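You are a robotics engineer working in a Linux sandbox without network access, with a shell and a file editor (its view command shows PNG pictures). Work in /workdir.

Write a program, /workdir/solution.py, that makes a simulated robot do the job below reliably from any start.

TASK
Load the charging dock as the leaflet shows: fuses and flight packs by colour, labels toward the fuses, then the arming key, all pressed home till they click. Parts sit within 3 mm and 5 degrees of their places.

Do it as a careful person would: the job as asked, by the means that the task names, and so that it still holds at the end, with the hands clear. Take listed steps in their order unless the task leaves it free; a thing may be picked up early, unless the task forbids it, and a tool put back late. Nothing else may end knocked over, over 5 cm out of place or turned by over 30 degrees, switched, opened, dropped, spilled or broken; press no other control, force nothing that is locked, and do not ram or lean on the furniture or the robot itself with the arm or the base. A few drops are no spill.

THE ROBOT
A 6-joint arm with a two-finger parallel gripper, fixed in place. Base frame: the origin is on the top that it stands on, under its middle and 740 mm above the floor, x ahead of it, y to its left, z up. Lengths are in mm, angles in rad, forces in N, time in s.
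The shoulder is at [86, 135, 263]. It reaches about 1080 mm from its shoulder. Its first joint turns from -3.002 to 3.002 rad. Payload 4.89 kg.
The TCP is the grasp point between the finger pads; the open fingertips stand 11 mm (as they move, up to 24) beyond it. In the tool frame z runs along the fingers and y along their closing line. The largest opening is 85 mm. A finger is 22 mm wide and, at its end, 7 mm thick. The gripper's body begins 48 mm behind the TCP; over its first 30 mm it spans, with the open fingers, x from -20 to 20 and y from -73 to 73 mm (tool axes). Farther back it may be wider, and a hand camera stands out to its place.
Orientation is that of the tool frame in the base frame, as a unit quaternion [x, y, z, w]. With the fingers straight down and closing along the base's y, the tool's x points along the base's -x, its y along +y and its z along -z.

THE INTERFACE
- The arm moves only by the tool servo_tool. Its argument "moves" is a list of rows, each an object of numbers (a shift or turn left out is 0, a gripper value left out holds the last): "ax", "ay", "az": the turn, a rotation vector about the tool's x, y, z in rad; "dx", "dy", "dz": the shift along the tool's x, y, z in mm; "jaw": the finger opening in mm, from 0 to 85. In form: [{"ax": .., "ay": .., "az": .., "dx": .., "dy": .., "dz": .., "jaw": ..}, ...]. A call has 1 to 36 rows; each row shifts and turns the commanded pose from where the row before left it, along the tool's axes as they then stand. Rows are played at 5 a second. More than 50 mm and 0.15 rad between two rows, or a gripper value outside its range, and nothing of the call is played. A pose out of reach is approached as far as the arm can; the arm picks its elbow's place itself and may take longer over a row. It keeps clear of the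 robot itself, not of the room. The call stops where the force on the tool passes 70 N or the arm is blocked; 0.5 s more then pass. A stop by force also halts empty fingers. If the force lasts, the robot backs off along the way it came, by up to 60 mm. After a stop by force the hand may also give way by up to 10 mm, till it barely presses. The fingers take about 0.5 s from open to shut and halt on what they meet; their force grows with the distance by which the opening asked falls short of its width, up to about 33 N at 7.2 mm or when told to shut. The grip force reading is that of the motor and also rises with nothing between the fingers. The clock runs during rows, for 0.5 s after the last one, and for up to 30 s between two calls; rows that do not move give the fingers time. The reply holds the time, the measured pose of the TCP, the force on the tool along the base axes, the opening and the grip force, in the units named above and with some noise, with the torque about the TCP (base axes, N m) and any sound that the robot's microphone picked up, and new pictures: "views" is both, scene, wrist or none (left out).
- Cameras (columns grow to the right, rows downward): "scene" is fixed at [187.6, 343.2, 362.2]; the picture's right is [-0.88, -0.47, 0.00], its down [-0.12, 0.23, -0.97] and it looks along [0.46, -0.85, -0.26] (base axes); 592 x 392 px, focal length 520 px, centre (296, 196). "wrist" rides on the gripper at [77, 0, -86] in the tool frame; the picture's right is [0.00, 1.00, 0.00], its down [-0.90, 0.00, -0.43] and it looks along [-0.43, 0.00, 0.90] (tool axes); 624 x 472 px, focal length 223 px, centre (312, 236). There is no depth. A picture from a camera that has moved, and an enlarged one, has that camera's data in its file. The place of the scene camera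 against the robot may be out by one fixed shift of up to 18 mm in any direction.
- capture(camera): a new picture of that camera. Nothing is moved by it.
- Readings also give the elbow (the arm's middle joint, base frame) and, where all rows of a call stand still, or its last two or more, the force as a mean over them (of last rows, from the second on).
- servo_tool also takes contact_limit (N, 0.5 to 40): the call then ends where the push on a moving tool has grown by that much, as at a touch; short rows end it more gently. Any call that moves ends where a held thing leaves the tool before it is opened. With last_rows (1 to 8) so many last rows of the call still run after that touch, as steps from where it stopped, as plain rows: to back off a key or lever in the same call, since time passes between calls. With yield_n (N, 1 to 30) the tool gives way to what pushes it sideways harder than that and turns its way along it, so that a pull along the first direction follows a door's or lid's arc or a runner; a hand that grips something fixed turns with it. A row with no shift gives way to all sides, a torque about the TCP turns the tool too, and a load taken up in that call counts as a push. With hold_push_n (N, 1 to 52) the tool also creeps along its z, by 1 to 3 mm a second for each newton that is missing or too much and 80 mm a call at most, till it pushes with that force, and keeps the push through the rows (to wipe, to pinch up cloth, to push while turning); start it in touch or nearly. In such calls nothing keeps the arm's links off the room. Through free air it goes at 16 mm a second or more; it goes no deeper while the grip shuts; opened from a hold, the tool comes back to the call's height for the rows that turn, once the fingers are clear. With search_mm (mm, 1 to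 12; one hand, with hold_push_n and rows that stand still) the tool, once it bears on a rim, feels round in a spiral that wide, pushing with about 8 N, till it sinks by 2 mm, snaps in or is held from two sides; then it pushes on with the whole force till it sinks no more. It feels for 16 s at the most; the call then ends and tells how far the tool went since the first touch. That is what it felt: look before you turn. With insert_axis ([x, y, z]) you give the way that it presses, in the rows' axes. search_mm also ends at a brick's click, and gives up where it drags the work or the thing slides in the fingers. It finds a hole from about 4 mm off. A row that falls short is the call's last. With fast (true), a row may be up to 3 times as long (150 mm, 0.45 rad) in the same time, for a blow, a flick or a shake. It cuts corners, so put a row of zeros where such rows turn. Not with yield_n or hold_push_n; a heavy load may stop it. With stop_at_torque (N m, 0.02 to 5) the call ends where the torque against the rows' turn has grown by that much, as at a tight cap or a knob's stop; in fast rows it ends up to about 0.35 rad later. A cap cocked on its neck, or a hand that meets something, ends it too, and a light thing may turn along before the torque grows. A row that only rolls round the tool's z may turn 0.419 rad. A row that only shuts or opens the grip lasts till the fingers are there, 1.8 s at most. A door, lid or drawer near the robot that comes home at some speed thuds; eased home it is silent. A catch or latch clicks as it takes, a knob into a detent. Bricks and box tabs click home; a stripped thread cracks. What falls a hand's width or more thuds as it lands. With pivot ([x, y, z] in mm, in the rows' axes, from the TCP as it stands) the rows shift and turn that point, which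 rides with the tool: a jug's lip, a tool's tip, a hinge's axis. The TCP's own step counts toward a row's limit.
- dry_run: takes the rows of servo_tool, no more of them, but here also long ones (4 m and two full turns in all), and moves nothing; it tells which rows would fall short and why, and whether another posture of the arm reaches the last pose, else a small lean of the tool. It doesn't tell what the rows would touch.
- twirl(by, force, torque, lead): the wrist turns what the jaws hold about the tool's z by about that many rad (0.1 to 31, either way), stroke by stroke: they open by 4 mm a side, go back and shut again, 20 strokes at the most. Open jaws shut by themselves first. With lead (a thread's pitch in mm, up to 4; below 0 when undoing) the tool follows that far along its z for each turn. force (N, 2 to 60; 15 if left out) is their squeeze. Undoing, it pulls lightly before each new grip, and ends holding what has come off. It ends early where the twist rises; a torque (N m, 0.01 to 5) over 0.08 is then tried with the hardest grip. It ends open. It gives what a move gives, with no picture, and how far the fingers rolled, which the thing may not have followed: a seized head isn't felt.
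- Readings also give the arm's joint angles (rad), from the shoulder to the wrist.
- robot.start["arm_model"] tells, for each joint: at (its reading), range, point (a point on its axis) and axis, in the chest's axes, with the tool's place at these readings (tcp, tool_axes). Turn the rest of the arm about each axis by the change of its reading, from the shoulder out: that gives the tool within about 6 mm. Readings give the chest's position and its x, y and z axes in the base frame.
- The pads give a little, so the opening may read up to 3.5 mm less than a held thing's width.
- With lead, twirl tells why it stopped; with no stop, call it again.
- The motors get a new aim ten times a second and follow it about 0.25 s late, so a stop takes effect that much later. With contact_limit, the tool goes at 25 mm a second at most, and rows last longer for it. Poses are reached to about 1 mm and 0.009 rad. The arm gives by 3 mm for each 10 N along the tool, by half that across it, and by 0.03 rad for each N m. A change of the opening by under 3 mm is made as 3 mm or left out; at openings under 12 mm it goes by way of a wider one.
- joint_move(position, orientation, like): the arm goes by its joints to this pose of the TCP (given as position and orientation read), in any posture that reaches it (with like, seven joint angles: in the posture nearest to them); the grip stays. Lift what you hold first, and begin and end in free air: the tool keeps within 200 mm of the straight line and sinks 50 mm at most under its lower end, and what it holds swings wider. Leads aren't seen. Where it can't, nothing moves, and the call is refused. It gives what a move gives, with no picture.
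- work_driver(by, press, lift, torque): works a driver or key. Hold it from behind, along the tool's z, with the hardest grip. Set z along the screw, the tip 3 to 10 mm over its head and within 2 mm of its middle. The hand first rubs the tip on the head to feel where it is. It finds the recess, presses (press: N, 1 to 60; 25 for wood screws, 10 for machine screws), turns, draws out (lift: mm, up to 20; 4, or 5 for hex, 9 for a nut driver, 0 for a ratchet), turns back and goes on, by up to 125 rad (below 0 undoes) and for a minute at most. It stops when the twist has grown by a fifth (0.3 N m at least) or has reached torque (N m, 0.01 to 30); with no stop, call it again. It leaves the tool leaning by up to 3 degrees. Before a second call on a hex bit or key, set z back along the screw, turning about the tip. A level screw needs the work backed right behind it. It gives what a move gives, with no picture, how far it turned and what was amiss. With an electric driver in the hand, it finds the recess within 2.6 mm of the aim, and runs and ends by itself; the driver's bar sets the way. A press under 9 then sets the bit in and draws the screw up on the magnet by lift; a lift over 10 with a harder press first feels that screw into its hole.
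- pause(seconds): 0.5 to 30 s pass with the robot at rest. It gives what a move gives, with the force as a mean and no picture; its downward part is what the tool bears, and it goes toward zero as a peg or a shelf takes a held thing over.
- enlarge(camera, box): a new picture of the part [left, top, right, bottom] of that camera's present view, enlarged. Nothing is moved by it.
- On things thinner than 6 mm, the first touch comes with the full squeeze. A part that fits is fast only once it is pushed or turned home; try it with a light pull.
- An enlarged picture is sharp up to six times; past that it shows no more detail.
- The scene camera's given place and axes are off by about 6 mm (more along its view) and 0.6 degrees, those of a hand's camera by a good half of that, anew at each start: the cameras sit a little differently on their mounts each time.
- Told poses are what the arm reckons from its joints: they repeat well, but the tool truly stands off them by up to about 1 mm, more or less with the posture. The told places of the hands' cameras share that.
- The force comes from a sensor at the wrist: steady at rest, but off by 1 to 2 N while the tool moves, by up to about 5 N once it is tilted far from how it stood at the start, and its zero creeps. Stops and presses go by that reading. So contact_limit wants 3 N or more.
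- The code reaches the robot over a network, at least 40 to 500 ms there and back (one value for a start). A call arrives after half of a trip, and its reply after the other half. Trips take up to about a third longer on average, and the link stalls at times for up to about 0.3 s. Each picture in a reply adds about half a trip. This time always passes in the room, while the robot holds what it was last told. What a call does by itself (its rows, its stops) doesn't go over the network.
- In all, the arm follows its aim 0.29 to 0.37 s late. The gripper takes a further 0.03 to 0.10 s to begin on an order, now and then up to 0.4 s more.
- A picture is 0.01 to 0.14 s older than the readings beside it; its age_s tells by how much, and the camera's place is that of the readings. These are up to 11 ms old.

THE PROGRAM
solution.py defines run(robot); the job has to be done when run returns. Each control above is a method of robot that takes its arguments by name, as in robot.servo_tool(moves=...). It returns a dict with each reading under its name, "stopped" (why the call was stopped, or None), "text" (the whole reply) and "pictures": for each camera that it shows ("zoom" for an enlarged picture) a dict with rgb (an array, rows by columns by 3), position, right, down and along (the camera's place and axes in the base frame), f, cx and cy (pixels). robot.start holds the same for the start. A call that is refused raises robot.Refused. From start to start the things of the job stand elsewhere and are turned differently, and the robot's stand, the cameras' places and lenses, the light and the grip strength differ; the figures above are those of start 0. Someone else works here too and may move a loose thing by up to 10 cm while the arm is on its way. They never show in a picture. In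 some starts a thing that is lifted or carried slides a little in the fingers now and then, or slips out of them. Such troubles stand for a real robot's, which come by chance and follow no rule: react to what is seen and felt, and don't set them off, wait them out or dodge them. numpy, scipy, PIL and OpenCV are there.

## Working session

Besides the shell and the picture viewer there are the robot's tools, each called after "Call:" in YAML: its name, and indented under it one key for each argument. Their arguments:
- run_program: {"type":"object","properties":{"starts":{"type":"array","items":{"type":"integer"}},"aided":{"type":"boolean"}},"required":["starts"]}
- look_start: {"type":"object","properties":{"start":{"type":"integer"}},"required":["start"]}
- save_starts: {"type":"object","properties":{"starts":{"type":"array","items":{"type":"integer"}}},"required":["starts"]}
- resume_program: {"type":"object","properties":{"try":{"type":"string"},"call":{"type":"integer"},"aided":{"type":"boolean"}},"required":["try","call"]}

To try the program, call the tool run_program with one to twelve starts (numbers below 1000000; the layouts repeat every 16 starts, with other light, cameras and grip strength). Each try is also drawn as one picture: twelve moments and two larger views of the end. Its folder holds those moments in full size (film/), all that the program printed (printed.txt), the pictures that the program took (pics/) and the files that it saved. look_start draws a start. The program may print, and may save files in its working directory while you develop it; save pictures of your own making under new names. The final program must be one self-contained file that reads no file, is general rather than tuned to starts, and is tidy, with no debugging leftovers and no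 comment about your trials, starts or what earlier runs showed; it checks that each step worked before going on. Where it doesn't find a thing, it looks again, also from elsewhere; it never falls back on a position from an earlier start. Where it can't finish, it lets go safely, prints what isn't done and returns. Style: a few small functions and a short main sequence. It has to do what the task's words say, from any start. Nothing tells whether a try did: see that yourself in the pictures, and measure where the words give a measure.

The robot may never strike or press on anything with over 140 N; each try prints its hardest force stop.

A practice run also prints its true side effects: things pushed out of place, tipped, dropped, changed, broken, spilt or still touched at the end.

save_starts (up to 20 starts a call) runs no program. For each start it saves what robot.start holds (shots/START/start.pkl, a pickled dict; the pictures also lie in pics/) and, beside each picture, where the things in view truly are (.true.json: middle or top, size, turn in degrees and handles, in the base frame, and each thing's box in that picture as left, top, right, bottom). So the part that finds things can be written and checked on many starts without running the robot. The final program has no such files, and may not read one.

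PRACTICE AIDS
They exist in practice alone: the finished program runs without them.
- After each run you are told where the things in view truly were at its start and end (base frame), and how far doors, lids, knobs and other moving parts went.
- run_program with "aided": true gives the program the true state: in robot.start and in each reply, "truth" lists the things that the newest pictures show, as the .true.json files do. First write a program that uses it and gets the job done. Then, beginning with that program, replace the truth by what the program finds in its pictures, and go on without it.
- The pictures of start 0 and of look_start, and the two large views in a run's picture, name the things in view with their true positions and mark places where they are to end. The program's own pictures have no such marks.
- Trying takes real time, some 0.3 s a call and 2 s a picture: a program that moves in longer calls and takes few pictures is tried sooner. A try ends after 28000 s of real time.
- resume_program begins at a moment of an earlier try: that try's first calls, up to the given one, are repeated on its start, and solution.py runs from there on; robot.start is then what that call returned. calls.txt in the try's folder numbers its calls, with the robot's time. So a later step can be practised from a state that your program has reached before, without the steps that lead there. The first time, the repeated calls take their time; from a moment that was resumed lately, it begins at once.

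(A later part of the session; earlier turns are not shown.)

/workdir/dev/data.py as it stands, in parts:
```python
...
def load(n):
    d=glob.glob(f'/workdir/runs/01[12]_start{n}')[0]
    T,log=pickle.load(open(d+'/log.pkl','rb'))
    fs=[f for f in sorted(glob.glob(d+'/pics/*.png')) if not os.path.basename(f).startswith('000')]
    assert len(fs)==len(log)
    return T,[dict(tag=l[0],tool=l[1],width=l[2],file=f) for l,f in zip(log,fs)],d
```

Call:
run_program:
  starts: [34,36,45,35]

```text
start 34: the program ran to its end; ended at 385 s after 175 calls; force stops 0; side effects: none; picture: runs/013_start34/film.png
truly, at the start (base frame, mm): charging dock middle [682.0, -217.0, 22.0], turned -172.0 degrees; blue fuse middle [595.0, -106.0, 3.0], turned -98.0 degrees; blue flight pack middle [936.0, -230.0, 29.0], turned -168.0 degrees; red fuse middle [624.0, -8.0, 11.0], turned -81.0 degrees; red flight pack middle [734.0, -103.0, 29.0], turned 41.0 degrees; yellow fuse middle [542.0, 56.0, 10.0], turned 167.0 degrees; yellow flight pack middle [893.0, 7.0, 29.0], turned 157.0 degrees; red fuse middle [543.0, -99.0, 3.0], turned 154.0 degrees; red flight pack middle [812.0, 30.0, 29.0], turned -136.0 degrees; blue fuse middle [672.0, 81.0, 3.0], turned -16.0 degrees; blue flight pack middle [704.0, 35.0, 29.0], turned 6.0 degrees; yellow fuse middle [692.0, -105.0, 3.0], turned 98.0 degrees; yellow flight pack middle [739.0, -18.0, 29.0], turned 126.0 degrees; arming key middle [518.0, -158.0, 21.0], turned -18.0 degrees; folded teal t-shirt middle [383.0, -85.0, 31.0], turned -179.0 degrees; folded teal t-shirt middle [376.0, -89.0, 10.0], turned 179.0 degrees
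truly, at the end (base frame, mm): charging dock middle [682.0, -217.0, 22.0], turned -172.0 degrees; blue fuse middle [595.0, -106.0, 3.0], turned -98.0 degrees; blue flight pack middle [936.0, -230.0, 29.0], turned -168.0 degrees; red fuse middle [624.0, -8.0, 11.0], turned -81.0 degrees; red flight pack middle [734.0, -103.0, 29.0], turned 41.0 degrees; yellow fuse middle [542.0, 56.0, 10.0], turned 167.0 degrees; yellow flight pack middle [893.0, 7.0, 29.0], turned 157.0 degrees; red fuse middle [543.0, -99.0, 3.0], turned 154.0 degrees; red flight pack middle [812.0, 30.0, 29.0], turned -136.0 degrees; blue fuse middle [672.0, 81.0, 3.0], turned -16.0 degrees; blue flight pack middle [704.0, 35.0, 29.0], turned 6.0 degrees; yellow fuse middle [692.0, -105.0, 3.0], turned 98.0 degrees; yellow flight pack middle [739.0, -18.0, 29.0], turned 126.0 degrees; arming key middle [518.0, -158.0, 21.0], turned -18.0 degrees; folded teal t-shirt middle [383.0, -85.0, 31.0], turned -179.0 degrees; folded teal t-shirt middle [376.0, -89.0, 10.0], turned 179.0 degrees
Stopped, as the arm did not get to its place (None). Not home: the blue fuse of channel 1, the red fuse of channel 2, the yellow fuse of channel 3, the red fuse of channel 4, the blue fuse of channel 5, the yellow fuse of channel 6, the blue pack of channel 1, the red pack of channel 2, the yellow pack of channel 3, the red pack of channel 4, the blue pack of channel 5, the yellow pack of channel 6, the arming key.

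start 36: the program ran to its end; ended at 187 s after 97 calls; force stops 0; side effects: dock pack2 on the floor; dock pack3 on the floor; dock pack4 on the floor; dock leaflet is still touched; picture: runs/013_start36/film.png
truly, at the start (base frame, mm): charging dock middle [821.0, -142.0, 22.0], turned -164.0 degrees; blue fuse middle [634.0, 34.0, 11.0], turned -3.0 degrees; blue flight pack middle [954.0, 7.0, 29.0], turned -99.0 degrees; red fuse middle [696.0, 39.0, 11.0], turned -106.0 degrees; red flight pack middle [815.0, -3.0, 29.0], turned -156.0 degrees; yellow fuse middle [602.0, 49.0, 11.0], turned 156.0 degrees; yellow flight pack middle [877.0, 114.0, 29.0], turned -74.0 degrees; red fuse middle [615.0, -45.0, 3.0], turned 109.0 degrees; red flight pack middle [827.0, 72.0, 29.0], turned -94.0 degrees; blue fuse middle [645.0, 70.0, 19.0], turned 180.0 degrees; blue flight pack middle [778.0, 92.0, 29.0], turned -139.0 degrees; yellow fuse middle [683.0, -5.0, 11.0], turned 153.0 degrees; yellow flight pack middle [891.0, 8.0, 29.0], turned -128.0 degrees; arming key middle [619.0, -106.0, 21.0], turned -48.0 degrees; folded teal t-shirt middle [433.0, -35.0, 31.0], turned -179.0 degrees; folded teal t-shirt middle [426.0, -39.0, 10.0], turned 179.0 degrees
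truly, at the end (base frame, mm): blue fuse middle [634.0, 34.0, 11.0], turned -3.0 degrees; red fuse middle [696.0, 39.0, 11.0], turned -106.0 degrees; yellow fuse middle [602.0, 49.0, 11.0], turned 156.0 degrees; red fuse middle [553.0, -38.0, 3.0], turned 56.0 degrees; blue fuse middle [645.0, 70.0, 19.0], turned -179.0 degrees; yellow fuse middle [683.0, -5.0, 11.0], turned 153.0 degrees; arming key middle [623.0, -43.0, 5.0], turned 136.0 degrees; dock leaflet middle [856.0, -35.0, 162.0], turned 23.0 degrees
Stopped, as the arm did not get to its place (None). Not home: the blue fuse of channel 1, the red fuse of channel 2, the yellow fuse of channel 3, the red fuse of channel 4, the blue fuse of channel 5, the yellow fuse of channel 6, the blue pack of channel 1, the red pack of channel 2, the yellow pack of channel 3, the red pack of channel 4, the blue pack of channel 5, the yellow pack of channel 6, the arming key.

start 45: the program ran to its end; ended at 218 s after 126 calls; force stops 0; side effects: none; picture: runs/013_start45/film.png
truly, at the start (base frame, mm): charging dock middle [694.0, -122.0, 22.0], turned -174.0 degrees; blue fuse middle [550.0, -7.0, 3.0], turned 157.0 degrees; blue flight pack middle [765.0, 89.0, 29.0], turned 22.0 degrees; red fuse middle [709.0, 158.0, 3.0], turned 57.0 degrees; red flight pack middle [687.0, 1.0, 29.0], turned -32.0 degrees; yellow fuse middle [540.0, 120.0, 19.0], turned 180.0 degrees; yellow flight pack middle [928.0, 91.0, 29.0], turned 11.0 degrees; red fuse middle [559.0, 90.0, 11.0], turned 166.0 degrees; red flight pack middle [786.0, 147.0, 29.0], turned 176.0 degrees; blue fuse middle [586.0, 175.0, 3.0], turned -148.0 degrees; blue flight pack middle [847.0, 91.0, 29.0], turned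 43.0 degrees; yellow fuse middle [739.0, 11.0, 3.0], turned -48.0 degrees; yellow flight pack middle [854.0, 30.0, 29.0], turned -42.0 degrees; arming key middle [525.0, -66.0, 21.0], turned -124.0 degrees; folded teal t-shirt middle [383.0, 15.0, 31.0], turned -179.0 degrees; folded teal t-shirt middle [376.0, 11.0, 10.0], turned 179.0 degrees
truly, at the end (base frame, mm): charging dock middle [694.0, -122.0, 22.0], turned -174.0 degrees; blue fuse middle [550.0, -7.0, 3.0], turned 157.0 degrees; blue flight pack middle [765.0, 89.0, 29.0], turned 22.0 degrees; red fuse middle [709.0, 158.0, 3.0], turned 57.0 degrees; red flight pack middle [687.0, 1.0, 29.0], turned -32.0 degrees; yellow fuse middle [540.0, 120.0, 19.0], turned 180.0 degrees; yellow flight pack middle [928.0, 91.0, 29.0], turned 11.0 degrees; red fuse middle [559.0, 90.0, 11.0], turned 166.0 degrees; red flight pack middle [786.0, 147.0, 29.0], turned 176.0 degrees; blue fuse middle [586.0, 175.0, 3.0], turned -148.0 degrees; blue flight pack middle [847.0, 91.0, 29.0], turned 43.0 degrees; yellow fuse middle [739.0, 11.0, 3.0], turned -48.0 degrees; yellow flight pack middle [854.0, 30.0, 29.0], turned -42.0 degrees; arming key middle [525.0, -66.0, 21.0], turned -124.0 degrees; folded teal t-shirt middle [383.0, 15.0, 31.0], turned -179.0 degrees; folded teal t-shirt middle [376.0, 11.0, 10.0], turned 179.0 degrees
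Stopped, as the arm did not get to its place (None). Not home: the blue fuse of channel 1, the red fuse of channel 2, the yellow fuse of channel 3, the red fuse of channel 4, the blue fuse of channel 5, the yellow fuse of channel 6, the blue pack of channel 1, the red pack of channel 2, the yellow pack of channel 3, the red pack of channel 4, the blue pack of channel 5, the yellow pack of channel 6, the arming key.

start 35: the program ran to its end; ended at 840 s after 404 calls; force stops 0; side effects: none; picture: runs/013_start35/film.png
truly, at the start (base frame, mm): charging dock middle [1017.0, -187.0, -38.0], turned -99.0 degrees; blue fuse middle [855.0, -286.0, -49.0], turned -34.0 degrees; blue flight pack middle [950.0, 27.0, -31.0], turned -119.0 degrees; red fuse middle [743.0, -274.0, -57.0], turned 178.0 degrees; red flight pack middle [837.0, -171.0, -31.0], turned -11.0 degrees; yellow fuse middle [793.0, -348.0, -42.0], turned -172.0 degrees; yellow flight pack middle [728.0, -2.0, -31.0], turned 70.0 degrees; red fuse middle [842.0, -338.0, -49.0], turned -10.0 degrees; red flight pack middle [835.0, -100.0, -31.0], turned -106.0 degrees; blue fuse middle [724.0, -396.0, -57.0], turned -61.0 degrees; blue flight pack middle [733.0, -198.0, -31.0], turned 50.0 degrees; yellow fuse middle [900.0, -137.0, -57.0], turned 42.0 degrees; yellow flight pack middle [908.0, -19.0, -31.0], turned 92.0 degrees; arming key middle [967.0, -352.0, -39.0], turned -37.0 degrees; duster middle [239.0, 20.0, 4.0], its own corners [[164.0, -74.0, 1.0], [333.0, -63.0, 1.0], [320.0, 116.0, 1.0], [157.0, 103.0, 1.0]], 95% lying open
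truly, at the end (base frame, mm): charging dock middle [1017.0, -187.0, -38.0], turned -99.0 degrees; blue fuse middle [1002.0, -78.0, -10.0], turned 81.0 degrees; blue flight pack middle [950.0, 27.0, -31.0], turned -119.0 degrees; red fuse middle [743.0, -274.0, -57.0], turned 178.0 degrees; red flight pack middle [837.0, -171.0, -31.0], turned -11.0 degrees; yellow fuse middle [793.0, -348.0, -42.0], turned -172.0 degrees; yellow flight pack middle [728.0, -2.0, -31.0], turned 70.0 degrees; red fuse middle [842.0, -338.0, -49.0], turned -10.0 degrees; red flight pack middle [835.0, -100.0, -31.0], turned -106.0 degrees; blue fuse middle [926.0, -145.0, -57.0], turned -180.0 degrees; blue flight pack middle [733.0, -198.0, -31.0], turned 50.0 degrees; yellow fuse middle [900.0, -137.0, -57.0], turned 42.0 degrees; yellow flight pack middle [908.0, -19.0, -31.0], turned 92.0 degrees; arming key middle [967.0, -352.0, -39.0], turned -37.0 degrees; dock leaflet middle [1258.0, -220.0, 73.0], turned -95.0 degrees; folded teal t-shirt middle [885.0, -517.0, -29.0], turned -89.0 degrees
Trying again for the blue fuse of channel 1: the blue fuse of channel 1 did not click.
Trying again for the blue fuse of channel 1: something is in the way.
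Stopped, as the blue fuse is not where it was put. Not home: the blue fuse of channel 1, the red fuse of channel 2, the yellow fuse of channel 3, the red fuse of channel 4, the blue fuse of channel 5, the yellow fuse of channel 6, the blue pack of channel 1, the red pack of channel 2, the yellow pack of channel 3, the red pack of channel 4, the blue pack of channel 5, the yellow pack of channel 6, the arming key.
```

```bash
cd /workdir; for s in 36 34 45; do echo == $s; cut -c1-170 runs/013_start$s/log.txt | head -50; done
```

```text
== 36
board score 0.8
calibrated [ 821.  -142.3   35.1] [ 2.6 -1.3  7.3  0.2  0.2 -0.1] [1.  1.5 1.2 0.8 0.7]
board score 0.81
survey 0 20 40.2
   part blue pack [954.8   7.2  25.4] 0.22 [0. 0. 1.] yaw -99.6
   part yellow pack [891.8   8.7  25.6] 0.29 [0. 0. 1.] yaw -128.22
   part red pack [814.8  -2.9  25.9] 0.22 [0. 0. 1.] yaw -156.34
   part green key [ 619.5 -105.8   13.5] 0.26 [0. 0. 1.] yaw -49.26
   no part red fuse [ 546.4 -335.4   24.6] inf
   no part red fuse [618.7 -43.7   1.7] inf
      heard thud, thud, thud, thud
   no part yellow fuse [686.   -2.2  10. ] inf
   no part red fuse [693.4  39.8   9.8] inf
   no part blue fuse [777.2  93.1  23.4] inf
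   no part red fuse [826.2  71.7  23.5] inf
   travel gap 111.96 stopped in row 6: the arm was blocked (forearm on something outside); the commanded pose is now the measured one [748.3 176.5 135.1] [696.5 128.9  99
   travel gap 21.8 stopped in row 4: the arm was blocked (forearm on something outside); the commanded pose is now the measured one [705.  133.5 113.1] [696.5 128.9  99. 
      heard thud
   travel gap 12.58 None [883.2  61.1 141.5] [881.3  59.9 134.6] 776.74 -2.28
   travel gap 12.88 None [883.1  61.5 140.6] [881.3  59.9 134.6] 776.74 -2.28
   travel gap 11.35 None [882.9  61.7 140.9] [881.3  59.9 134.6] 776.74 -2.28
   travel gap 35.38 None [882.4  57.5 181.6] [882.9  61.7 200.9] 786.74 -2.28
== 34
board score 0.75
calibrated [ 681.8 -217.7   36.1] [-0.8  0.2 -4.6  0.2 -0.3 -0.2] [0.8 0.8 2.  1.  1.9]
board score 0.77
survey 0 23 44.1
   part yellow pack [892.7   6.6  25.5] 0.29 [0. 0. 1.] yaw 157.78
   part blue pack [ 936.  -229.7   25.3] 0.11 [0. 0. 1.] yaw -167.51
   no part red pack [ 885.7 -342.2   13.1] 0.97
   no part yellow fuse [ 844.6 -368.8   24.6] inf
   no part blue fuse [ 812.8 -367.    25.1] inf
   no part blue fuse [ 625.8 -416.3   10.3] inf
   no part yellow fuse [ 515.9 -158.2   18.1] inf
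   part green key [ 517.9 -158.2   13.5] 0.35 [0. 0. 1.] yaw 161.73
   part red fuse [544.1 -96.2   2.3] 0.13 [ 0. -1.  0.] yaw -26.27
   part blue fuse [ 591.7 -105.6    2.2] 0.2 [-0.  1. -0.] yaw -97.76
   part yellow fuse [ 694.5 -105.     2.7] 0.19 [ 0. -1. -0.] yaw -82.11
   part red pack [ 733.8 -102.9   25.3] 0.19 [0. 0. 1.] yaw 40.39
   part yellow pack [739.3 -17.5  25.3] 0.33 [0. 0. 1.] yaw 125.35
   part red pack [812.6  29.8  25.3] 0.21 [0. 0. 1.] yaw -136.48
   part blue pack [704.5  35.4  25.8] 0.22 [0. 0. 1.] yaw 6.2
   part blue fuse [671.4  78.3   2.4] 0.34 [ 0. -1. -0.] yaw 164.97
   part red fuse [620.9  -8.6  10.4] 0.1 [0. 1. 0.] yaw -80.77
   part yellow fuse [542.1  55.7   5.7] 0.18 [ 0.  0. -1.] yaw 166.86
   no part yellow pack [420.4 -41.9  33.3] 1.18
   no part yellow pack [409.9 -92.   20.5] 1.22
   no part yellow pack [368.2 -49.1  35.3] 1.27
   no part yellow pack [374.1 -67.9  -3.8] 1.24
   travel gap 169.17 None [477.9 -33.  198. ] [318.9 -24.9 201.3] 173.31 -1.75
   travel gap 183.18 None [483.1 -39.2 200.9] [318.9 -24.9 201.3] 173.31 -1.75
   travel gap 184.91 None [482.4 -40.4 200.9] [318.9 -24.9 201.3] 173.31 -1.75
== 45
board score 0.82
calibrated [ 693.7 -123.    35.6] [ 0.2  2.8 -2.9  0.2  0.5  0.3] [1.  0.5 0.8 1.9 1.7]
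board score 0.85
survey 0 16 34.9
   part yellow pack [928.6  90.5  26. ] 0.19 [0. 0. 1.] yaw 11.26
   part yellow pack [854.4  29.   25.3] 0.18 [0. 0. 1.] yaw -41.37
   part yellow fuse [737.3   8.2   2.2] 0.16 [0. 1. 0.] yaw -47.88
   part red pack [687.4  -0.1  25.2] 0.21 [0. 0. 1.] yaw -32.15
   part green key [524.9 -66.6  13.5] 0.21 [0. 0. 1.] yaw 55.29
   no part yellow pack [420.8  17.8  20.7] 1.24
   part blue fuse [551.5  -4.6   2.4] 0.16 [ 0. -1. -0.] yaw -23.01
   part blue pack [765.5  89.2  25.7] 0.19 [0. 0. 1.] yaw 21.56
   part blue pack [847.5  90.4  25.5] 0.16 [0. 0. 1.] yaw 42.58
   part red pack [786.5 146.7  25.8] 0.23 [0. 0. 1.] yaw 178.21
   part red fuse [712.5 156.5   2.3] 0.13 [ 0. -1. -0.] yaw -123.08
   part blue fuse [584.8 177.7   2.3] 0.14 [0. 1. 0.] yaw -147.64
   part red fuse [560.3  93.   10.2] 0.11 [0. 1. 0.] yaw 165.85
   part yellow fuse [540.5 120.1  21.4] 0.15 [0. 0. 1.] yaw 179.94
   no part yellow pack [365.9   0.2  10. ] 1.08
   travel gap 178.69 None [457.9  41.2 172.4] [308.5  18.2 178.4] 174.23 -2.12
   travel gap 170.92 None [463.7  31.1 178.7] [308.5  18.2 178.4] 174.23 -2.12
   travel gap 169.59 None [464.   29.9 178.4] [308.5  18.2 178.4] 174.23 -2.12
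```

View /workdir/runs/013_start36/film.png

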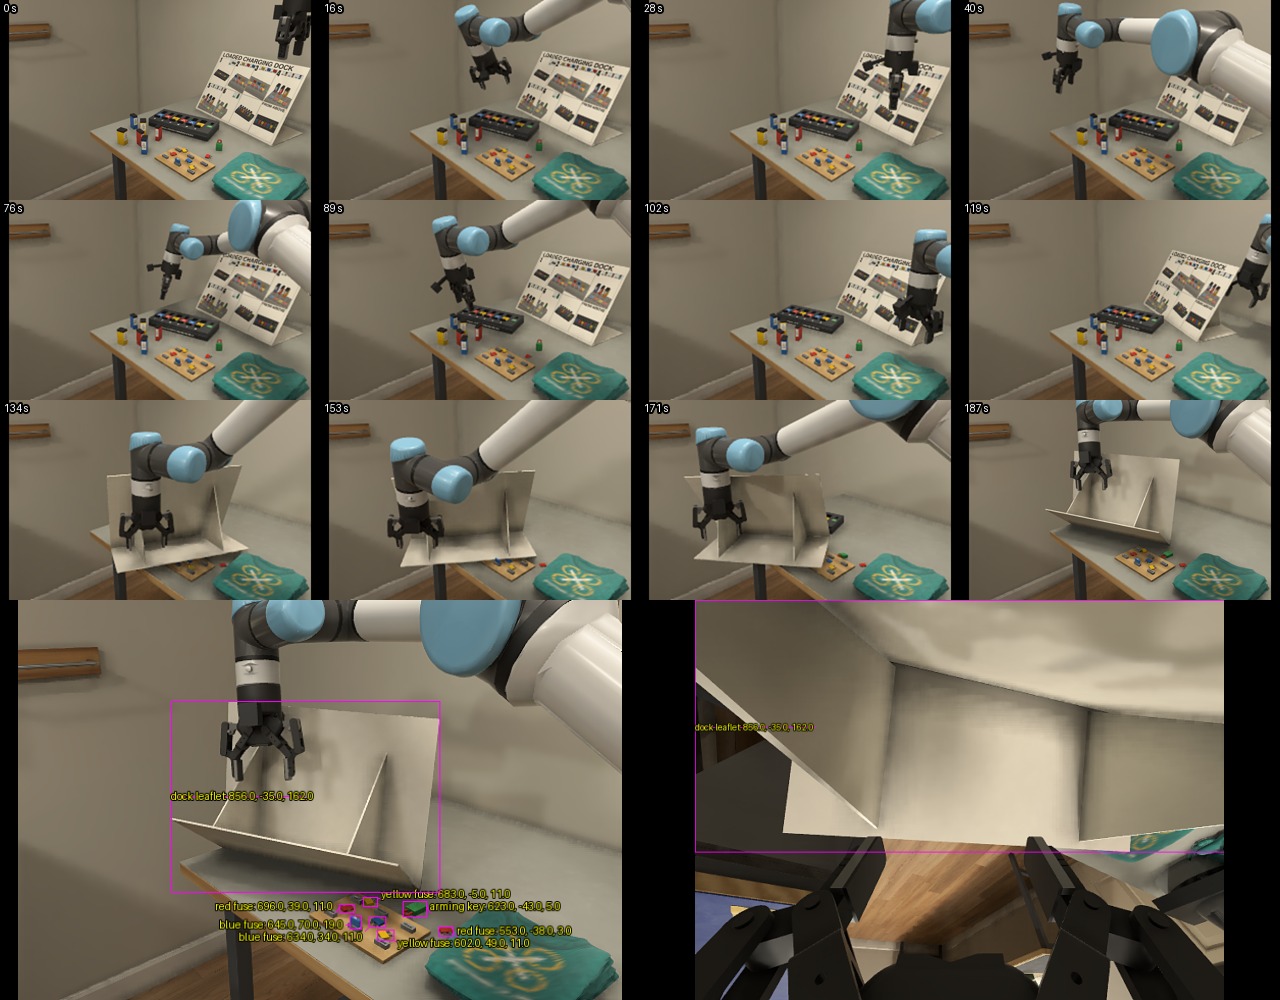

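```bash
cd /workdir && python3 - <<'E'
import json,glob,numpy as np
np.set_printoptions(precision=2,suppress=True)
y=np.radians(-164); R=np.array([[np.cos(y),-np.sin(y)],[np.sin(y),np.cos(y)]])
calls=dict(l.split()[:2] for l in open('runs/013_start36/calls.txt'))
for f in sorted(glob.glob('runs/013_start36/pics/*.json'))[2:34]:
    j=json.load(open(f)); p=np.array(j['position']); n=f.split('/')[-1][:3]
    print(n,calls.get(str(int(n))),((p[:2]-[821,-142])@R).round(),p[2],np.array(j['along']))
E
sed -n '/^def look/,/^def lookouts/p' src/e_survey.py | head -8; cut -c1-200 runs/013_start35/log.txt | sed -n '1,200p' | grep -v "   part" | head -120
```

```text
002 3.3 [  77. -180.] 415.5 [ 0.43 -0.09 -0.9 ]
005 11.1 [ 3. -4.] 280.9 [-0.07  0.43 -0.9 ]
007 16.4 [119. -66.] 240.0 [ 0.45  0.2  -0.87]
010 19.1 [   2. -142.] 240.3 [ 0.28 -0.72 -0.63]
012 21.8 [-118.  -73.] 238.9 [ 0.05 -0.59 -0.81]
015 27.9 [  2. -34.] 280.1 [-0.02 -0.43 -0.9 ]
017 30.4 [ 305. -120.] 288.9 [-0.37 -0.21 -0.9 ]
020 33.0 [ 203. -122.] 288.6 [-0.38 -0.21 -0.9 ]
022 35.4 [ 104. -122.] 288.8 [-0.38 -0.21 -0.9 ]
024 37.8 [   5. -122.] 288.2 [-0.38 -0.21 -0.9 ]
027 70.4 [ -96. -124.] 288.8 [-0.38 -0.21 -0.9 ]
029 73.2 [-197. -123.] 288.2 [-0.38 -0.21 -0.9 ]
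032 76.3 [-303. -195.] 279.6 [-0.14 -0.22 -0.97]
035 82.8 [-216. -198.] 232.9 [-0.17 -0.33 -0.93]
037 85.6 [ -36. -146.] 207.2 [ 0.06 -0.4  -0.92]
040 89.4 [-181.   33.] 207.0 [-0.1  -0.18 -0.98]
042 92.4 [-190. -240.] 207.2 [-0.19 -0.59 -0.78]
045 98.7 [  26. -162.] 206.9 [ 0.05 -0.4  -0.92]
047 101.9 [-117.   17.] 206.3 [-0.11 -0.15 -0.98]
050 105.8 [-114. -249.] 206.0 [-0.09 -0.63 -0.77]
052 108.2 [ 103. -174.] 204.7 [ 0.03 -0.38 -0.93]
055 119.3 [-37.   7.] 205.7 [-0.13 -0.14 -0.98]
057 123.8 [  82. -189.] 194.0 [-0.35 -0.51 -0.79]
060 127.2 [ 310. -155.] 193.5 [-0.1  -0.42 -0.9 ]
062 130.3 [203.  49.] 192.8 [-0.42 -0.08 -0.9 ]
065 137.0 [185.  62.] 206.2 [-0.6   0.02 -0.8 ]
067 140.1 [406.   0.] 205.3 [-0.2  -0.02 -0.98]
070 143.8 [362. 199.] 229.9 [ 0.21  0.43 -0.88]
072 146.8 [  81. -261.] 182.0 [-0.35  0.24 -0.9 ]
075 153.2 [ 299. -199.] 182.4 [-0.04  0.43 -0.9 ]
077 156.1 [171.  -9.] 182.8 [ 0.13  0.61 -0.78]
080 159.4 [  10. -286.] 192.1 [-0.36  0.23 -0.9 ]
def look(arm, bench, targets, side, distance, part=None, like=None):
    """Go and take a picture of the targets from about this side; an enlarged one if it is of a part."""
    relief, airspace = bench.relief(without=part), bench.airspace()
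    tool = viewpoint(relief, airspace, targets, side, distance, arm.tool if like is None else like)
    travel(arm, tool, airspace, None if arm.load else 85)
    return arm.picture(part.place, 110) if part else arm.picture()


board score 0.76
calibrated [1017.  -187.7  -24.6] [ 1.7 -4.5  3.7  0.1 -0.3 -0.2] [0.6 0.7 0.6 0.5 0.4]
board score 0.76
survey 0 19 47.2
   no part yellow pack [906.6 -20.5 -51.7] 0.67
   no part yellow pack [ 824.7 -490.5  -35.8] 1.27
   no part yellow pack [ 839.4 -544.5  -42.2] 1.33
   no part yellow pack [ 884.7 -570.   -49.3] 1.16
   no part green key [ 881.  -436.6  -55.4] inf
   no part red fuse [ 979.8 -358.7  -54.3] inf
missing Counter({('pack', 'yellow'): 1})
board score 0.76
survey 12 8 304.1
   no part yellow pack [ 897.1 -488.2  -39.3] 1.21
   no part yellow pack [ 821.8 -504.4  -24.1] 1.13
   no part yellow pack [ 862.9 -555.   -46.7] 1.38
   no part yellow pack [ 902.1 -524.   -41. ] 1.31
   no part yellow pack [ 857.8 -557.6  -59. ] 1.21
   no part yellow pack [1203.1  -17.2  -25. ] 0.63
the blue fuse of channel 1 <- fuse [ 853.1 -289.3  -50.1] home 6.99 18.9 [50. 40.]
   line up 48 0.07 [ 0.2 -0.1  0.1] 0.8
   down [-0.1  0.5 -1.2] False [-0.4  2.7  1.5]
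   off centre 0.47
   took 18.6 33.2 430.8
   dock 82 0.14 [-0.1  1.2  0.2] 0.12
   in hand 0.51 0.31 [ 2.   0.1 -1.7] 0.13
   probe 0 0 [0.2 0.2 9.4] -> [0.  0.1 5.5] [-0.3 -5.7  5.8] False
   press 6.37 [-5.6  1.2  5.8]
   press 6.37 [-5.9  1.3  6.7]
   press 6.07 [-5.7  1.4  7.5]
   press 5.57 [-4.1  1.2  8.5]
   press 5.27 [-3.9  1.2 10.1]
   press 4.07 [-4.3  1.5 10.8]
   press 3.67 [-4.3  1.3 11.7]
   press 3.17 [-4.2  1.4 13.3]
   press 3.07 [-6.3  1.8 15.5]
   press 2.97 [-7.2  2.2 17.3]
   press 2.97 [-8.2  2.4 20.4]
   seated False [-0.   3.5  2.1] short -0.9 464.3
   press 4.03 [0.  0.2 3.9]
   press 3.63 [ 0.7 -0.3  5.5]
   press -0.07 [-0.7  0.5  2.6]
   dock 112 0.06 [ 0.1 -1.2 -0.1] 0.14
board score 0.79
survey 10 5 511.7
   no part yellow pack [ 884.6 -483.1  -40.4] 1.23
   no part yellow pack [ 900.6 -545.7  -45.8] 0.88
   no part yellow pack [ 904.6 -548.3  -61.1] 1.17
missing Counter({('fuse', 'blue'): 1})
board score 0.79
survey 12 4 617.9
   no part red fuse [ 986.7 -356.3  -30.5] inf
   no part yellow pack [ 836.7 -546.5  -39.5] 1.25
   no part yellow pack [ 828.4 -552.7  -34.1] 1.3
   no part yellow fuse [ 824.7 -513.7  -53.8] 1.16
missing Counter({('fuse', 'blue'): 1})
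board score 0.79
survey 12 0 704.5
missing Counter({('fuse', 'blue'): 1})
the blue fuse of channel 1 <- fuse [ 721.4 -398.1  -58. ] [ 910.1 -216.7  -58.1] 8.16 18.9 [15. 15.]
   line up 48 0.1 [-0.   0.1  0. ] 0.59
   down [ 1.  -0.2 -0.4] False [0.3 1.6 1.2]
   off centre 0.93
   took 19.4 30.5 746.2
   in hand 0.28 0.18 [ 0.5 -0.1 -0.9] -6.16
   set [-0.   0.5  0.4] True
the blue fuse of channel 1 <- fuse [ 910.1 -216.1  -58.3] home 5.99 18.9 [55. 35.]
   line up 48 0.11 [0.  0.1 0.1] 0.01
   down [ 0.5  0.1 -0.1] True [0.5 4.9 0. ]
   off centre -0.3
   took 18.6 32.4 798.1
   dock 100 0.28 [-0.2  2.2  0.1] 0.8
   in hand 0.85 0.47 [ 7.1  0.  -8. ] -15.11
   in hand 1.36 0.09 [ 13.1  -0.  -15. ] -21.07
   set [ 0.3 -0.9 45.9] False
   no part blue fuse [926.1 -88.7 -53.2] inf
```

```bash
cd /workdir && wc -l src/*.py && cat src/a_geometry.py src/c_arm.py
```

```text
  209 src/a_geometry.py
  355 src/b_vision.py
  161 src/c_arm.py
  301 src/d_plan.py
  162 src/e_survey.py
  188 src/f_actions.py
 1376 total
"""Load the charging dock: six fuses, six flight packs, then the arming key.

Poses are 4x4 matrices in the base frame (mm). A part's own frame lies in the middle of its
coloured body and is parallel to the dock's frame once the part is home. The dock's frame lies
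in the middle of its top: x runs from channel 1 to the key, y from the fuses to the packs.
"""
from collections import Counter
from dataclasses import dataclass, field, replace
from functools import lru_cache, partial
from itertools import product

import cv2
import numpy as np
from scipy import ndimage
from scipy.optimize import least_squares, minimize
from scipy.spatial.distance import cdist
from scipy.spatial.transform import Rotation

X, Y, UP = np.eye(3)

# The arm and the hand.
SHOULDER = np.array([60.0, 0.0, 263.0])
SIDE_STEP, WRIST_STEP, TOOL_LENGTH = 134.0, 100.0, 242.0
SPAN_RANGE, ROLL_LIMIT = (170.0, 810.0), 2.95
PAD_HALF_WIDTH = 11.0
GIVE = 0.15
CAMERA = np.array([[0, -0.9029, -0.4299, 77], [1, 0, 0, 0], [0, -0.4299, 0.9029, -86], [0, 0, 0, 1]])

# The dock and the fuse board.
COLOURS = ("blue", "red", "yellow")
DOCK_HALF, DOCK_HEIGHT = np.array([130.0, 62.0]), 36.0
CHANNEL_X = -105.4 + 36.0 * np.arange(6)
KEY_X, SOCKET_Y, BAY_Y = 111.6, -32.0, 26.0
PATCHES = np.array([[x, -7.0, 13.6, 14.1] for x in CHANNEL_X] + [[KEY_X, -3.0, 10.05, 8.05]])
SOCKET_HALF, SOCKET_HEIGHT = np.array([11.5, 4.75]), 8.0
PACK_THICKNESS, EDGE_RADIUS = {"blue": 19.0, "red": 15.0, "yellow": 23.0}, 0.7
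BOARD_HALF, BOARD_HEIGHT = np.array([80.0, 55.0]), 8.0
HOLDERS = list(product((-55.0, 0.0, 55.0), (-30.0, 30.0)))
DEPTH = {"fuse": 7.0, "pack": 22.0, "key": 15.0}
LEAST_DEPTH = {"fuse": 7.0, "pack": 10.0, "key": 9.0}
PUSH = {"fuse": 20.0, "pack": 32.0, "key": 32.0}

# Heights over the table that clear all parts, and the leaflet too.
AIRSPACE, SKY = 75.0, 280.0


def log(*a):  #DBG
    print(*[np.round(v, 1) if isinstance(v, np.ndarray) else round(float(v), 2) if isinstance(v, (float, np.floating)) else v for v in a], file=LOG, flush=True)  #DBG
import sys; LOG = sys.stdout; np.set_printoptions(suppress=True, linewidth=200)  #DBG
class Trouble(Exception):
    """A step did not work out."""


# ---------------------------------------------------------------- geometry

def unit(v):
    return v / np.linalg.norm(v, axis=-1, keepdims=True)


def turn(axis, angle):
    return Rotation.from_rotvec(np.asarray(axis) * np.asarray(angle)[..., None]).as_matrix()


def pose(axes=np.eye(3), place=(0, 0, 0)):
    axes, place = np.asarray(axes), np.asarray(place)
    result = np.zeros(np.broadcast_shapes(axes.shape[:-2], place.shape[:-1]) + (4, 4))
    result[..., :3, :3], result[..., :3, 3], result[..., 3, 3] = axes, place, 1
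    return result


def nudge(change):
    """A small shift (mm) and turn (hundredths of a rad) as a pose."""
    return pose(cv2.Rodrigues(np.asarray(change[3:6], float) / 100)[0], change[:3])


def carry(frame, points):
    """Points of a frame (or of a stack of frames) in the outer frame."""
    return np.asarray(points) @ np.swapaxes(frame[..., :3, :3], -1, -2) + frame[..., None, :3, 3]


def raised(frame, height):
    return pose(frame[..., :3, :3], frame[..., :3, 3] + np.asarray(height)[..., None] * UP)


def angle_between(a, b):
    trace = (a[..., :3, :3] * b[..., :3, :3]).sum((-1, -2))
    return np.arccos(np.clip((trace - 1) / 2, -1, 1))


def corners(low, high):
    return np.array(list(product(*zip(low, high))), float)


def lattice(low, high, step):
    ticks = [np.linspace(a, b, int(np.ceil(abs(b - a) / step)) + 1) for a, b in zip(low, high)]
    return np.stack(np.meshgrid(*ticks, indexing="ij"), -1).reshape(-1, len(ticks))


def outward(point):
    """The level direction from the robot to a point."""
    return unit((point - SHOULDER) * [1, 1, 0])


# ---------------------------------------------------------------- the robot's shape

def fingertip(width):
    """How far the fingertips stand beyond the TCP at this opening."""
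    return np.sqrt(57.15 ** 2 - (width / 2 - 5.3) ** 2) - 32.7


def hand_points(width):
    """Points on the hand's outline in the tool frame; the upper ones keep a margin."""
    finger = [lattice((-11, 0, 0), (11, 7, 0), 3.5), lattice((-11, 0, -6.5), (11, 13.3, -6.5), 5.5)]
    finger += [lattice((x, 0, -3), (x, 7, -3), 7) for x in (-11, 11)]
    for back, half, out in ((11, 11, 13.3), (17, 11, 13.3), (24, 16, 15), (33, 18, 33), (45, 21, 39),
                            (60, 23, 52), (78, 24, 66)):
        finger.append(lattice((-half, 0, -back), (half, min(out, 78 - width / 2), -back), 12))
    finger = np.vstack(finger) + [0, width / 2, fingertip(width)]
    ring = 46 * turn(UP, np.arange(12) * np.pi / 6)[:, :, 0]
    return np.vstack([finger, finger * [1, -1, 1], *(ring - UP * z for z in range(75, 310, 33)),
                      lattice((-56, -24, -130), (-56, 24, -76), 14),
                      lattice((60, -21, -86), (60, 21, -86), 14), lattice((73, -21, -78), (73, 21, -78), 14),
                      lattice((86, -21, -72), (86, 21, -72), 14), lattice((96, -21, -85), (96, 21, -85), 14),
                      lattice((107, -21, -98), (107, 21, -98), 14)])


def wrist_axes(place, along):
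    """The wrist's middle, the normal of the arm's plane and the fifth joint's axis."""
    wrist = place - TOOL_LENGTH * along
    offset = wrist - SHOULDER
    radius = np.maximum(np.hypot(offset[..., 0], offset[..., 1]), SIDE_STEP)
    heading = np.arctan2(offset[..., 1], offset[..., 0]) - np.arcsin(SIDE_STEP / radius)
    normal = np.stack([-np.sin(heading), np.cos(heading), 0 * heading], -1)
    return wrist, normal, unit(np.cross(along, normal))


def roll_of(tools):
    """The last joint's angle at these tool poses."""
    fifth = wrist_axes(tools[..., :3, 3], tools[..., :3, 2])[2]
    return np.arctan2((fifth * tools[..., :3, 1]).sum(-1), -(fifth * tools[..., :3, 0]).sum(-1))


def tool_pose(place, along, roll):
    """The tool pose with its fingers along a direction and the last joint at an angle."""
    x_axis = (turn(along, roll) @ -wrist_axes(place, along)[2][..., None])[..., 0]
    return pose(np.stack([x_axis, np.cross(along, x_axis), along], -1), place)


def arm_shape(tools):
    """The distance that the elbow has to span for these tool poses, and points under the wrist and the forearm."""
    wrist, normal, fifth = wrist_axes(tools[..., :3, 3], tools[..., :3, 2])
    second = wrist - WRIST_STEP * fifth
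    first = second - SIDE_STEP * normal
    span = np.linalg.norm(first - SHOULDER, axis=-1)
    joints = np.stack([second, (first + second) / 2, first, first - 25 * normal, first + 110 * unit(SHOULDER - first)], -2)
    underside = np.array([[0, 0, -60], [52, 0, -40], [-52, 0, -40], [0, 52, -40], [0, -52, -40]])
    return span, (joints[..., None, :] + underside).reshape(span.shape + (25, 3))


def in_reach(tools):
    span = arm_shape(tools)[0]
    return (span > SPAN_RANGE[0]) & (span < SPAN_RANGE[1]) & (abs(roll_of(tools)) < ROLL_LIMIT)


class Relief:
    """A map of how high things stand, with one cell to a square millimetre."""
    SIZE = 1400

    @classmethod
    def level(cls, height):
        return cls(np.zeros(2), np.full((cls.SIZE, cls.SIZE), height, np.float32))

    def __init__(self, origin, heights):
        self.origin, self.heights, self.widened = origin, heights, {0: heights}

    def at(self, points, margin=0):
        """The greatest height within a margin around each point."""
        if margin not in self.widened:
            self.widened[margin] = cv2.dilate(self.heights, disc(margin))
        cells = np.clip(np.rint(points[..., :2] - self.origin), 0, self.SIZE - 1).astype(np.intp)
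        return self.widened[margin][cells[..., 1], cells[..., 0]]

    def above(self, height):
        """The same map with nothing lower than a height."""
        return Relief(self.origin, np.maximum(self.heights, np.float32(height)))

    def add(self, points):
        """Enter the convex body around these points."""
        inside = cover(points, self.origin, self.heights.shape)
        self.heights[inside] = np.maximum(self.heights[inside], points[:, 2].max())

    def depth(self, points, margin=0):
        return (self.at(points, margin) - points[..., 2]).max(-1)

    def lift_needed(self, tools, width, margin=0):
        """How far each tool pose has to rise to be clear; infinite where it is out of reach."""
        lift = np.maximum(self.depth(carry(tools, hand_points(width)), margin), self.depth(arm_shape(tools)[1]))
        return np.where(in_reach(tools), lift, np.inf)


def disc(radius):
    return cv2.getStructuringElement(cv2.MORPH_ELLIPSE, (2 * radius + 1, 2 * radius + 1))


def cover(points, origin, shape):
    """The cells of a map that lie under the convex body around these points."""
    inside = np.zeros(shape, np.uint8)
    cv2.fillConvexPoly(inside, cv2.convexHull(np.int32((points[:, :2] - origin) * 16)), 1, shift=4)
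    return inside > 0


# ---------------------------------------------------------------- moving and looking

class Arm:
    """Sends moves, and keeps the latest readings, the camera's errors and the held part in the tool frame."""

    def __init__(self, robot):
        self.robot, self.mount, self.clicks, self.load = robot, np.zeros(6), 0, None
        self.whites = [white_of(robot.start["pictures"]["wrist"])]
        self.note(robot.start)

    def note(self, reply):
        self.tool = pose(Rotation.from_quat(reply["orientation"]).as_matrix(), reply["position"])
        self.width, self.force = reply["width"], np.array(reply["contact_force"])
        self.clicks += "click" in str(reply.get("heard", ""))
        self.stopped = reply.get("stopped")
        self.reply = reply  #DBG
        if "heard" in reply: log("      heard", reply["heard"])  #DBG

    def follow(self, legs, jaw=None, rest=0, **options):
        """Go straight through (pose, step) legs, then rest for some rows. True if nothing stopped the move."""
        at, rows = self.tool, []
        for goal, step in legs:
            shift = goal[:3, 3] - at[:3, 3]
            spin = Rotation.from_matrix(at[:3, :3].T @ goal[:3, :3]).as_rotvec()
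            count = int(max(np.linalg.norm(shift) / step, np.linalg.norm(spin) / 0.147)) + 1
            for _ in range(count):
                values = np.concatenate([shift @ at[:3, :3], spin]) / count
                at = at @ pose(turn(values[3:], 1.0), values[:3])
                rows.append(dict(zip(("dx", "dy", "dz", "ax", "ay", "az"), values.tolist())))
        rows += [{"dz": 0.0} for _ in range(rest)]
        if jaw is not None:
            rows[0]["jaw"] = float(jaw)
        for first in range(0, len(rows), 36):
            self.note(self.robot.servo_tool(moves=rows[first:first + 36], **options))
            if self.stopped:
                return False
        return True

    def holds(self):
        return self.load is not None and self.width > 0.8

    def shape(self, jaw):
        """Points on the hand, as it is and at another opening, and on what it holds."""
        load = [carry(self.load.frame, lattice(*self.load.bounds, 10))] if self.load else []
        return np.vstack([hand_points(self.width), hand_points(self.width if jaw is None else jaw), *load])

    def gap_to(self, goal):
        return np.linalg.norm(goal[:3, 3] - self.tool[:3, 3]) + 200 * angle_between(goal, self.tool)

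    def grip(self, width):
        self.note(self.robot.servo_tool(moves=[{"jaw": float(width)}]))

    def picture(self, target=None, span=None):
        """The hand camera's whole view, or a window about a span wide around a point."""
        if target is None:
            picture = self.robot.capture(camera="wrist")["pictures"]["wrist"]
            self.whites.append(white_of(picture))
        else:
            lens = self.robot.start["pictures"]["wrist"]
            size = np.array(lens["rgb"].shape[1::-1], float)
            local = carry(np.linalg.inv(self.tool @ CAMERA @ nudge(self.mount)), target)[0]
            half = size / 2 * np.clip(lens["f"] * span / local[2] / size[1], 1 / 6, 0.9)
            middle = np.clip([lens["cx"], lens["cy"]] + lens["f"] * local[:2] / local[2], half, size - half)
            box = [*(middle - half).tolist(), *(middle + half).tolist()]
            picture = self.robot.enlarge(camera="wrist", box=box)["pictures"]["zoom"]
        return View(picture, np.median(self.whites, 0), self.mount)


def sweep(start, goal):
    """Tool poses from one pose to another, turning the last joint the way that its range allows."""
    for count in range(1, 120):
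        share = np.linspace(0, 1, count + 1)
        blend = start + share[:, None, None] * (goal - start)
        path = tool_pose(blend[:, :3, 3], unit(blend[:, :3, 2]), np.interp(share, (0, 1), (roll_of(start), roll_of(goal))))
        if angle_between(path[1:], path[:-1]).max() < 0.14 and np.linalg.norm(path[1, :3, 3] - path[0, :3, 3]) < 40:
            break
    return path


def aloft(tools, airspace, shape):
    """The tool poses, raised until the shape is clear and drawn in until they are in reach."""
    tools = tools.copy()
    for _ in range(12):
        span, links = arm_shape(tools)
        lift = np.maximum(airspace.depth(carry(tools, shape), 12), airspace.depth(links)) + 8
        excess = span - np.clip(span, *SPAN_RANGE)
        tools[:, :3, 3] += np.outer(np.maximum(lift, 0), UP) - 1.1 * excess[:, None] * outward(tools[:, :3, 3])
    return tools


def travel(arm, goal, airspace, jaw=None):
    """Rise into free air and go through it, to the goal or to the nearest free place over it."""
    shape = arm.shape(jaw)
    for _ in range(3):
        start, end = aloft(np.array([arm.tool, goal]), airspace, shape)
        if arm.gap_to(start) > 4:
            arm.follow([(start, 20)])
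        arm.follow([(step, 49) for step in aloft(sweep(arm.tool, end)[1:], airspace, shape)], jaw, rest=2)
        if arm.load and not arm.holds():
            raise Trouble("the part slipped from the fingers")
        if arm.gap_to(end) < 8:
            return
        log("   travel gap", arm.gap_to(end), arm.stopped, arm.tool[:3, 3], end[:3, 3], arm_shape(end)[0], roll_of(end))  #DBG
    raise Trouble(f"the arm did not get to its place ({arm.stopped})")


def settle(arm, goal, within):
    """Go carefully to the goal, and correct until the tool stands right over it."""
    for tries in range(10):
        if not arm.follow([(goal, 5)], contact_limit=6) and arm.gap_to(goal) > 4 and tries:
            raise Trouble("something is in the way")
        if np.linalg.norm((goal - arm.tool)[:2, 3]) < within + 0.04 * tries and arm.gap_to(goal) < 4:
            return


def touch_down(arm, goal, beyond):
    """Come down on a goal, and feel on for a way beyond it until something is touched."""
    settle(arm, raised(goal, 7), 0.6)
    for _ in range(2):
        arm.follow([(raised(goal, -beyond), 1)], contact_limit=3)
        if arm.tool[2, 3] < goal[2, 3] + 2.5:
            return
    raise Trouble("something is under the fingers")


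def push(arm, way, force, step=0.6, **options):
    """Sink by a way and push harder by a force, straight down although the arm gives more along the tool."""
    along = arm.tool[:3, 2]
    shift = way * UP + GIVE * force * (UP + along * along[2])
    arm.follow([(pose(arm.tool[:3, :3], arm.tool[:3, 3] - shift), step)], **options)


def slanted(heading, slant):
    """The direction that leans from the vertical toward a heading."""
    return np.stack([np.sin(slant) * np.cos(heading), np.sin(slant) * np.sin(heading), np.cos(slant + 0 * heading)], -1)


def dome(slants, count):
    return np.vstack([UP, *(slanted(np.arange(count) * 2 * np.pi / count, slant) for slant in slants)])


def viewpoint(relief, airspace, targets, side, distance, like):
    """A tool pose, turned much like a given one, whose camera sees the targets from about this side."""
    middle = targets.mean(0)
    sides = dome((0.25, 0.45, 0.65, 0.85), 18)
    along = np.repeat(-dome((0.25, 0.5, 0.75), 12), 21, axis=0)
    for side in [side, *sides[np.argsort(-sides @ side)]]:
        if relief.depth(middle + np.arange(12, distance, 3)[:, None] * side) > max(relief.depth(middle[None]), 0):
            continue
        place = middle + distance * side
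        axes = tool_pose(place + 86 * along, along, np.resize(np.linspace(-2.6, 2.6, 21), len(along)))[:, :3, :3]
        axes = np.concatenate([[like[:3, :3]], axes])
        x, y, z = np.moveaxis((targets - place) @ (axes @ CAMERA[:3, :3]), -1, 0)
        axes = axes[((abs(x) < 1.05 * z) & (y > -0.75 * z) & (y < 0.03 * z)).all(1)]
        tools = pose(axes, place - axes @ CAMERA[:3, 3])
        tools = tools[airspace.lift_needed(tools, 85, 12) < -9]
        if len(tools):
            return tools[(abs(roll_of(tools) - roll_of(like)) + angle_between(tools, like) + tools[:, 2, 2]).argmin()]
    raise Trouble("there is no place to look from")
```

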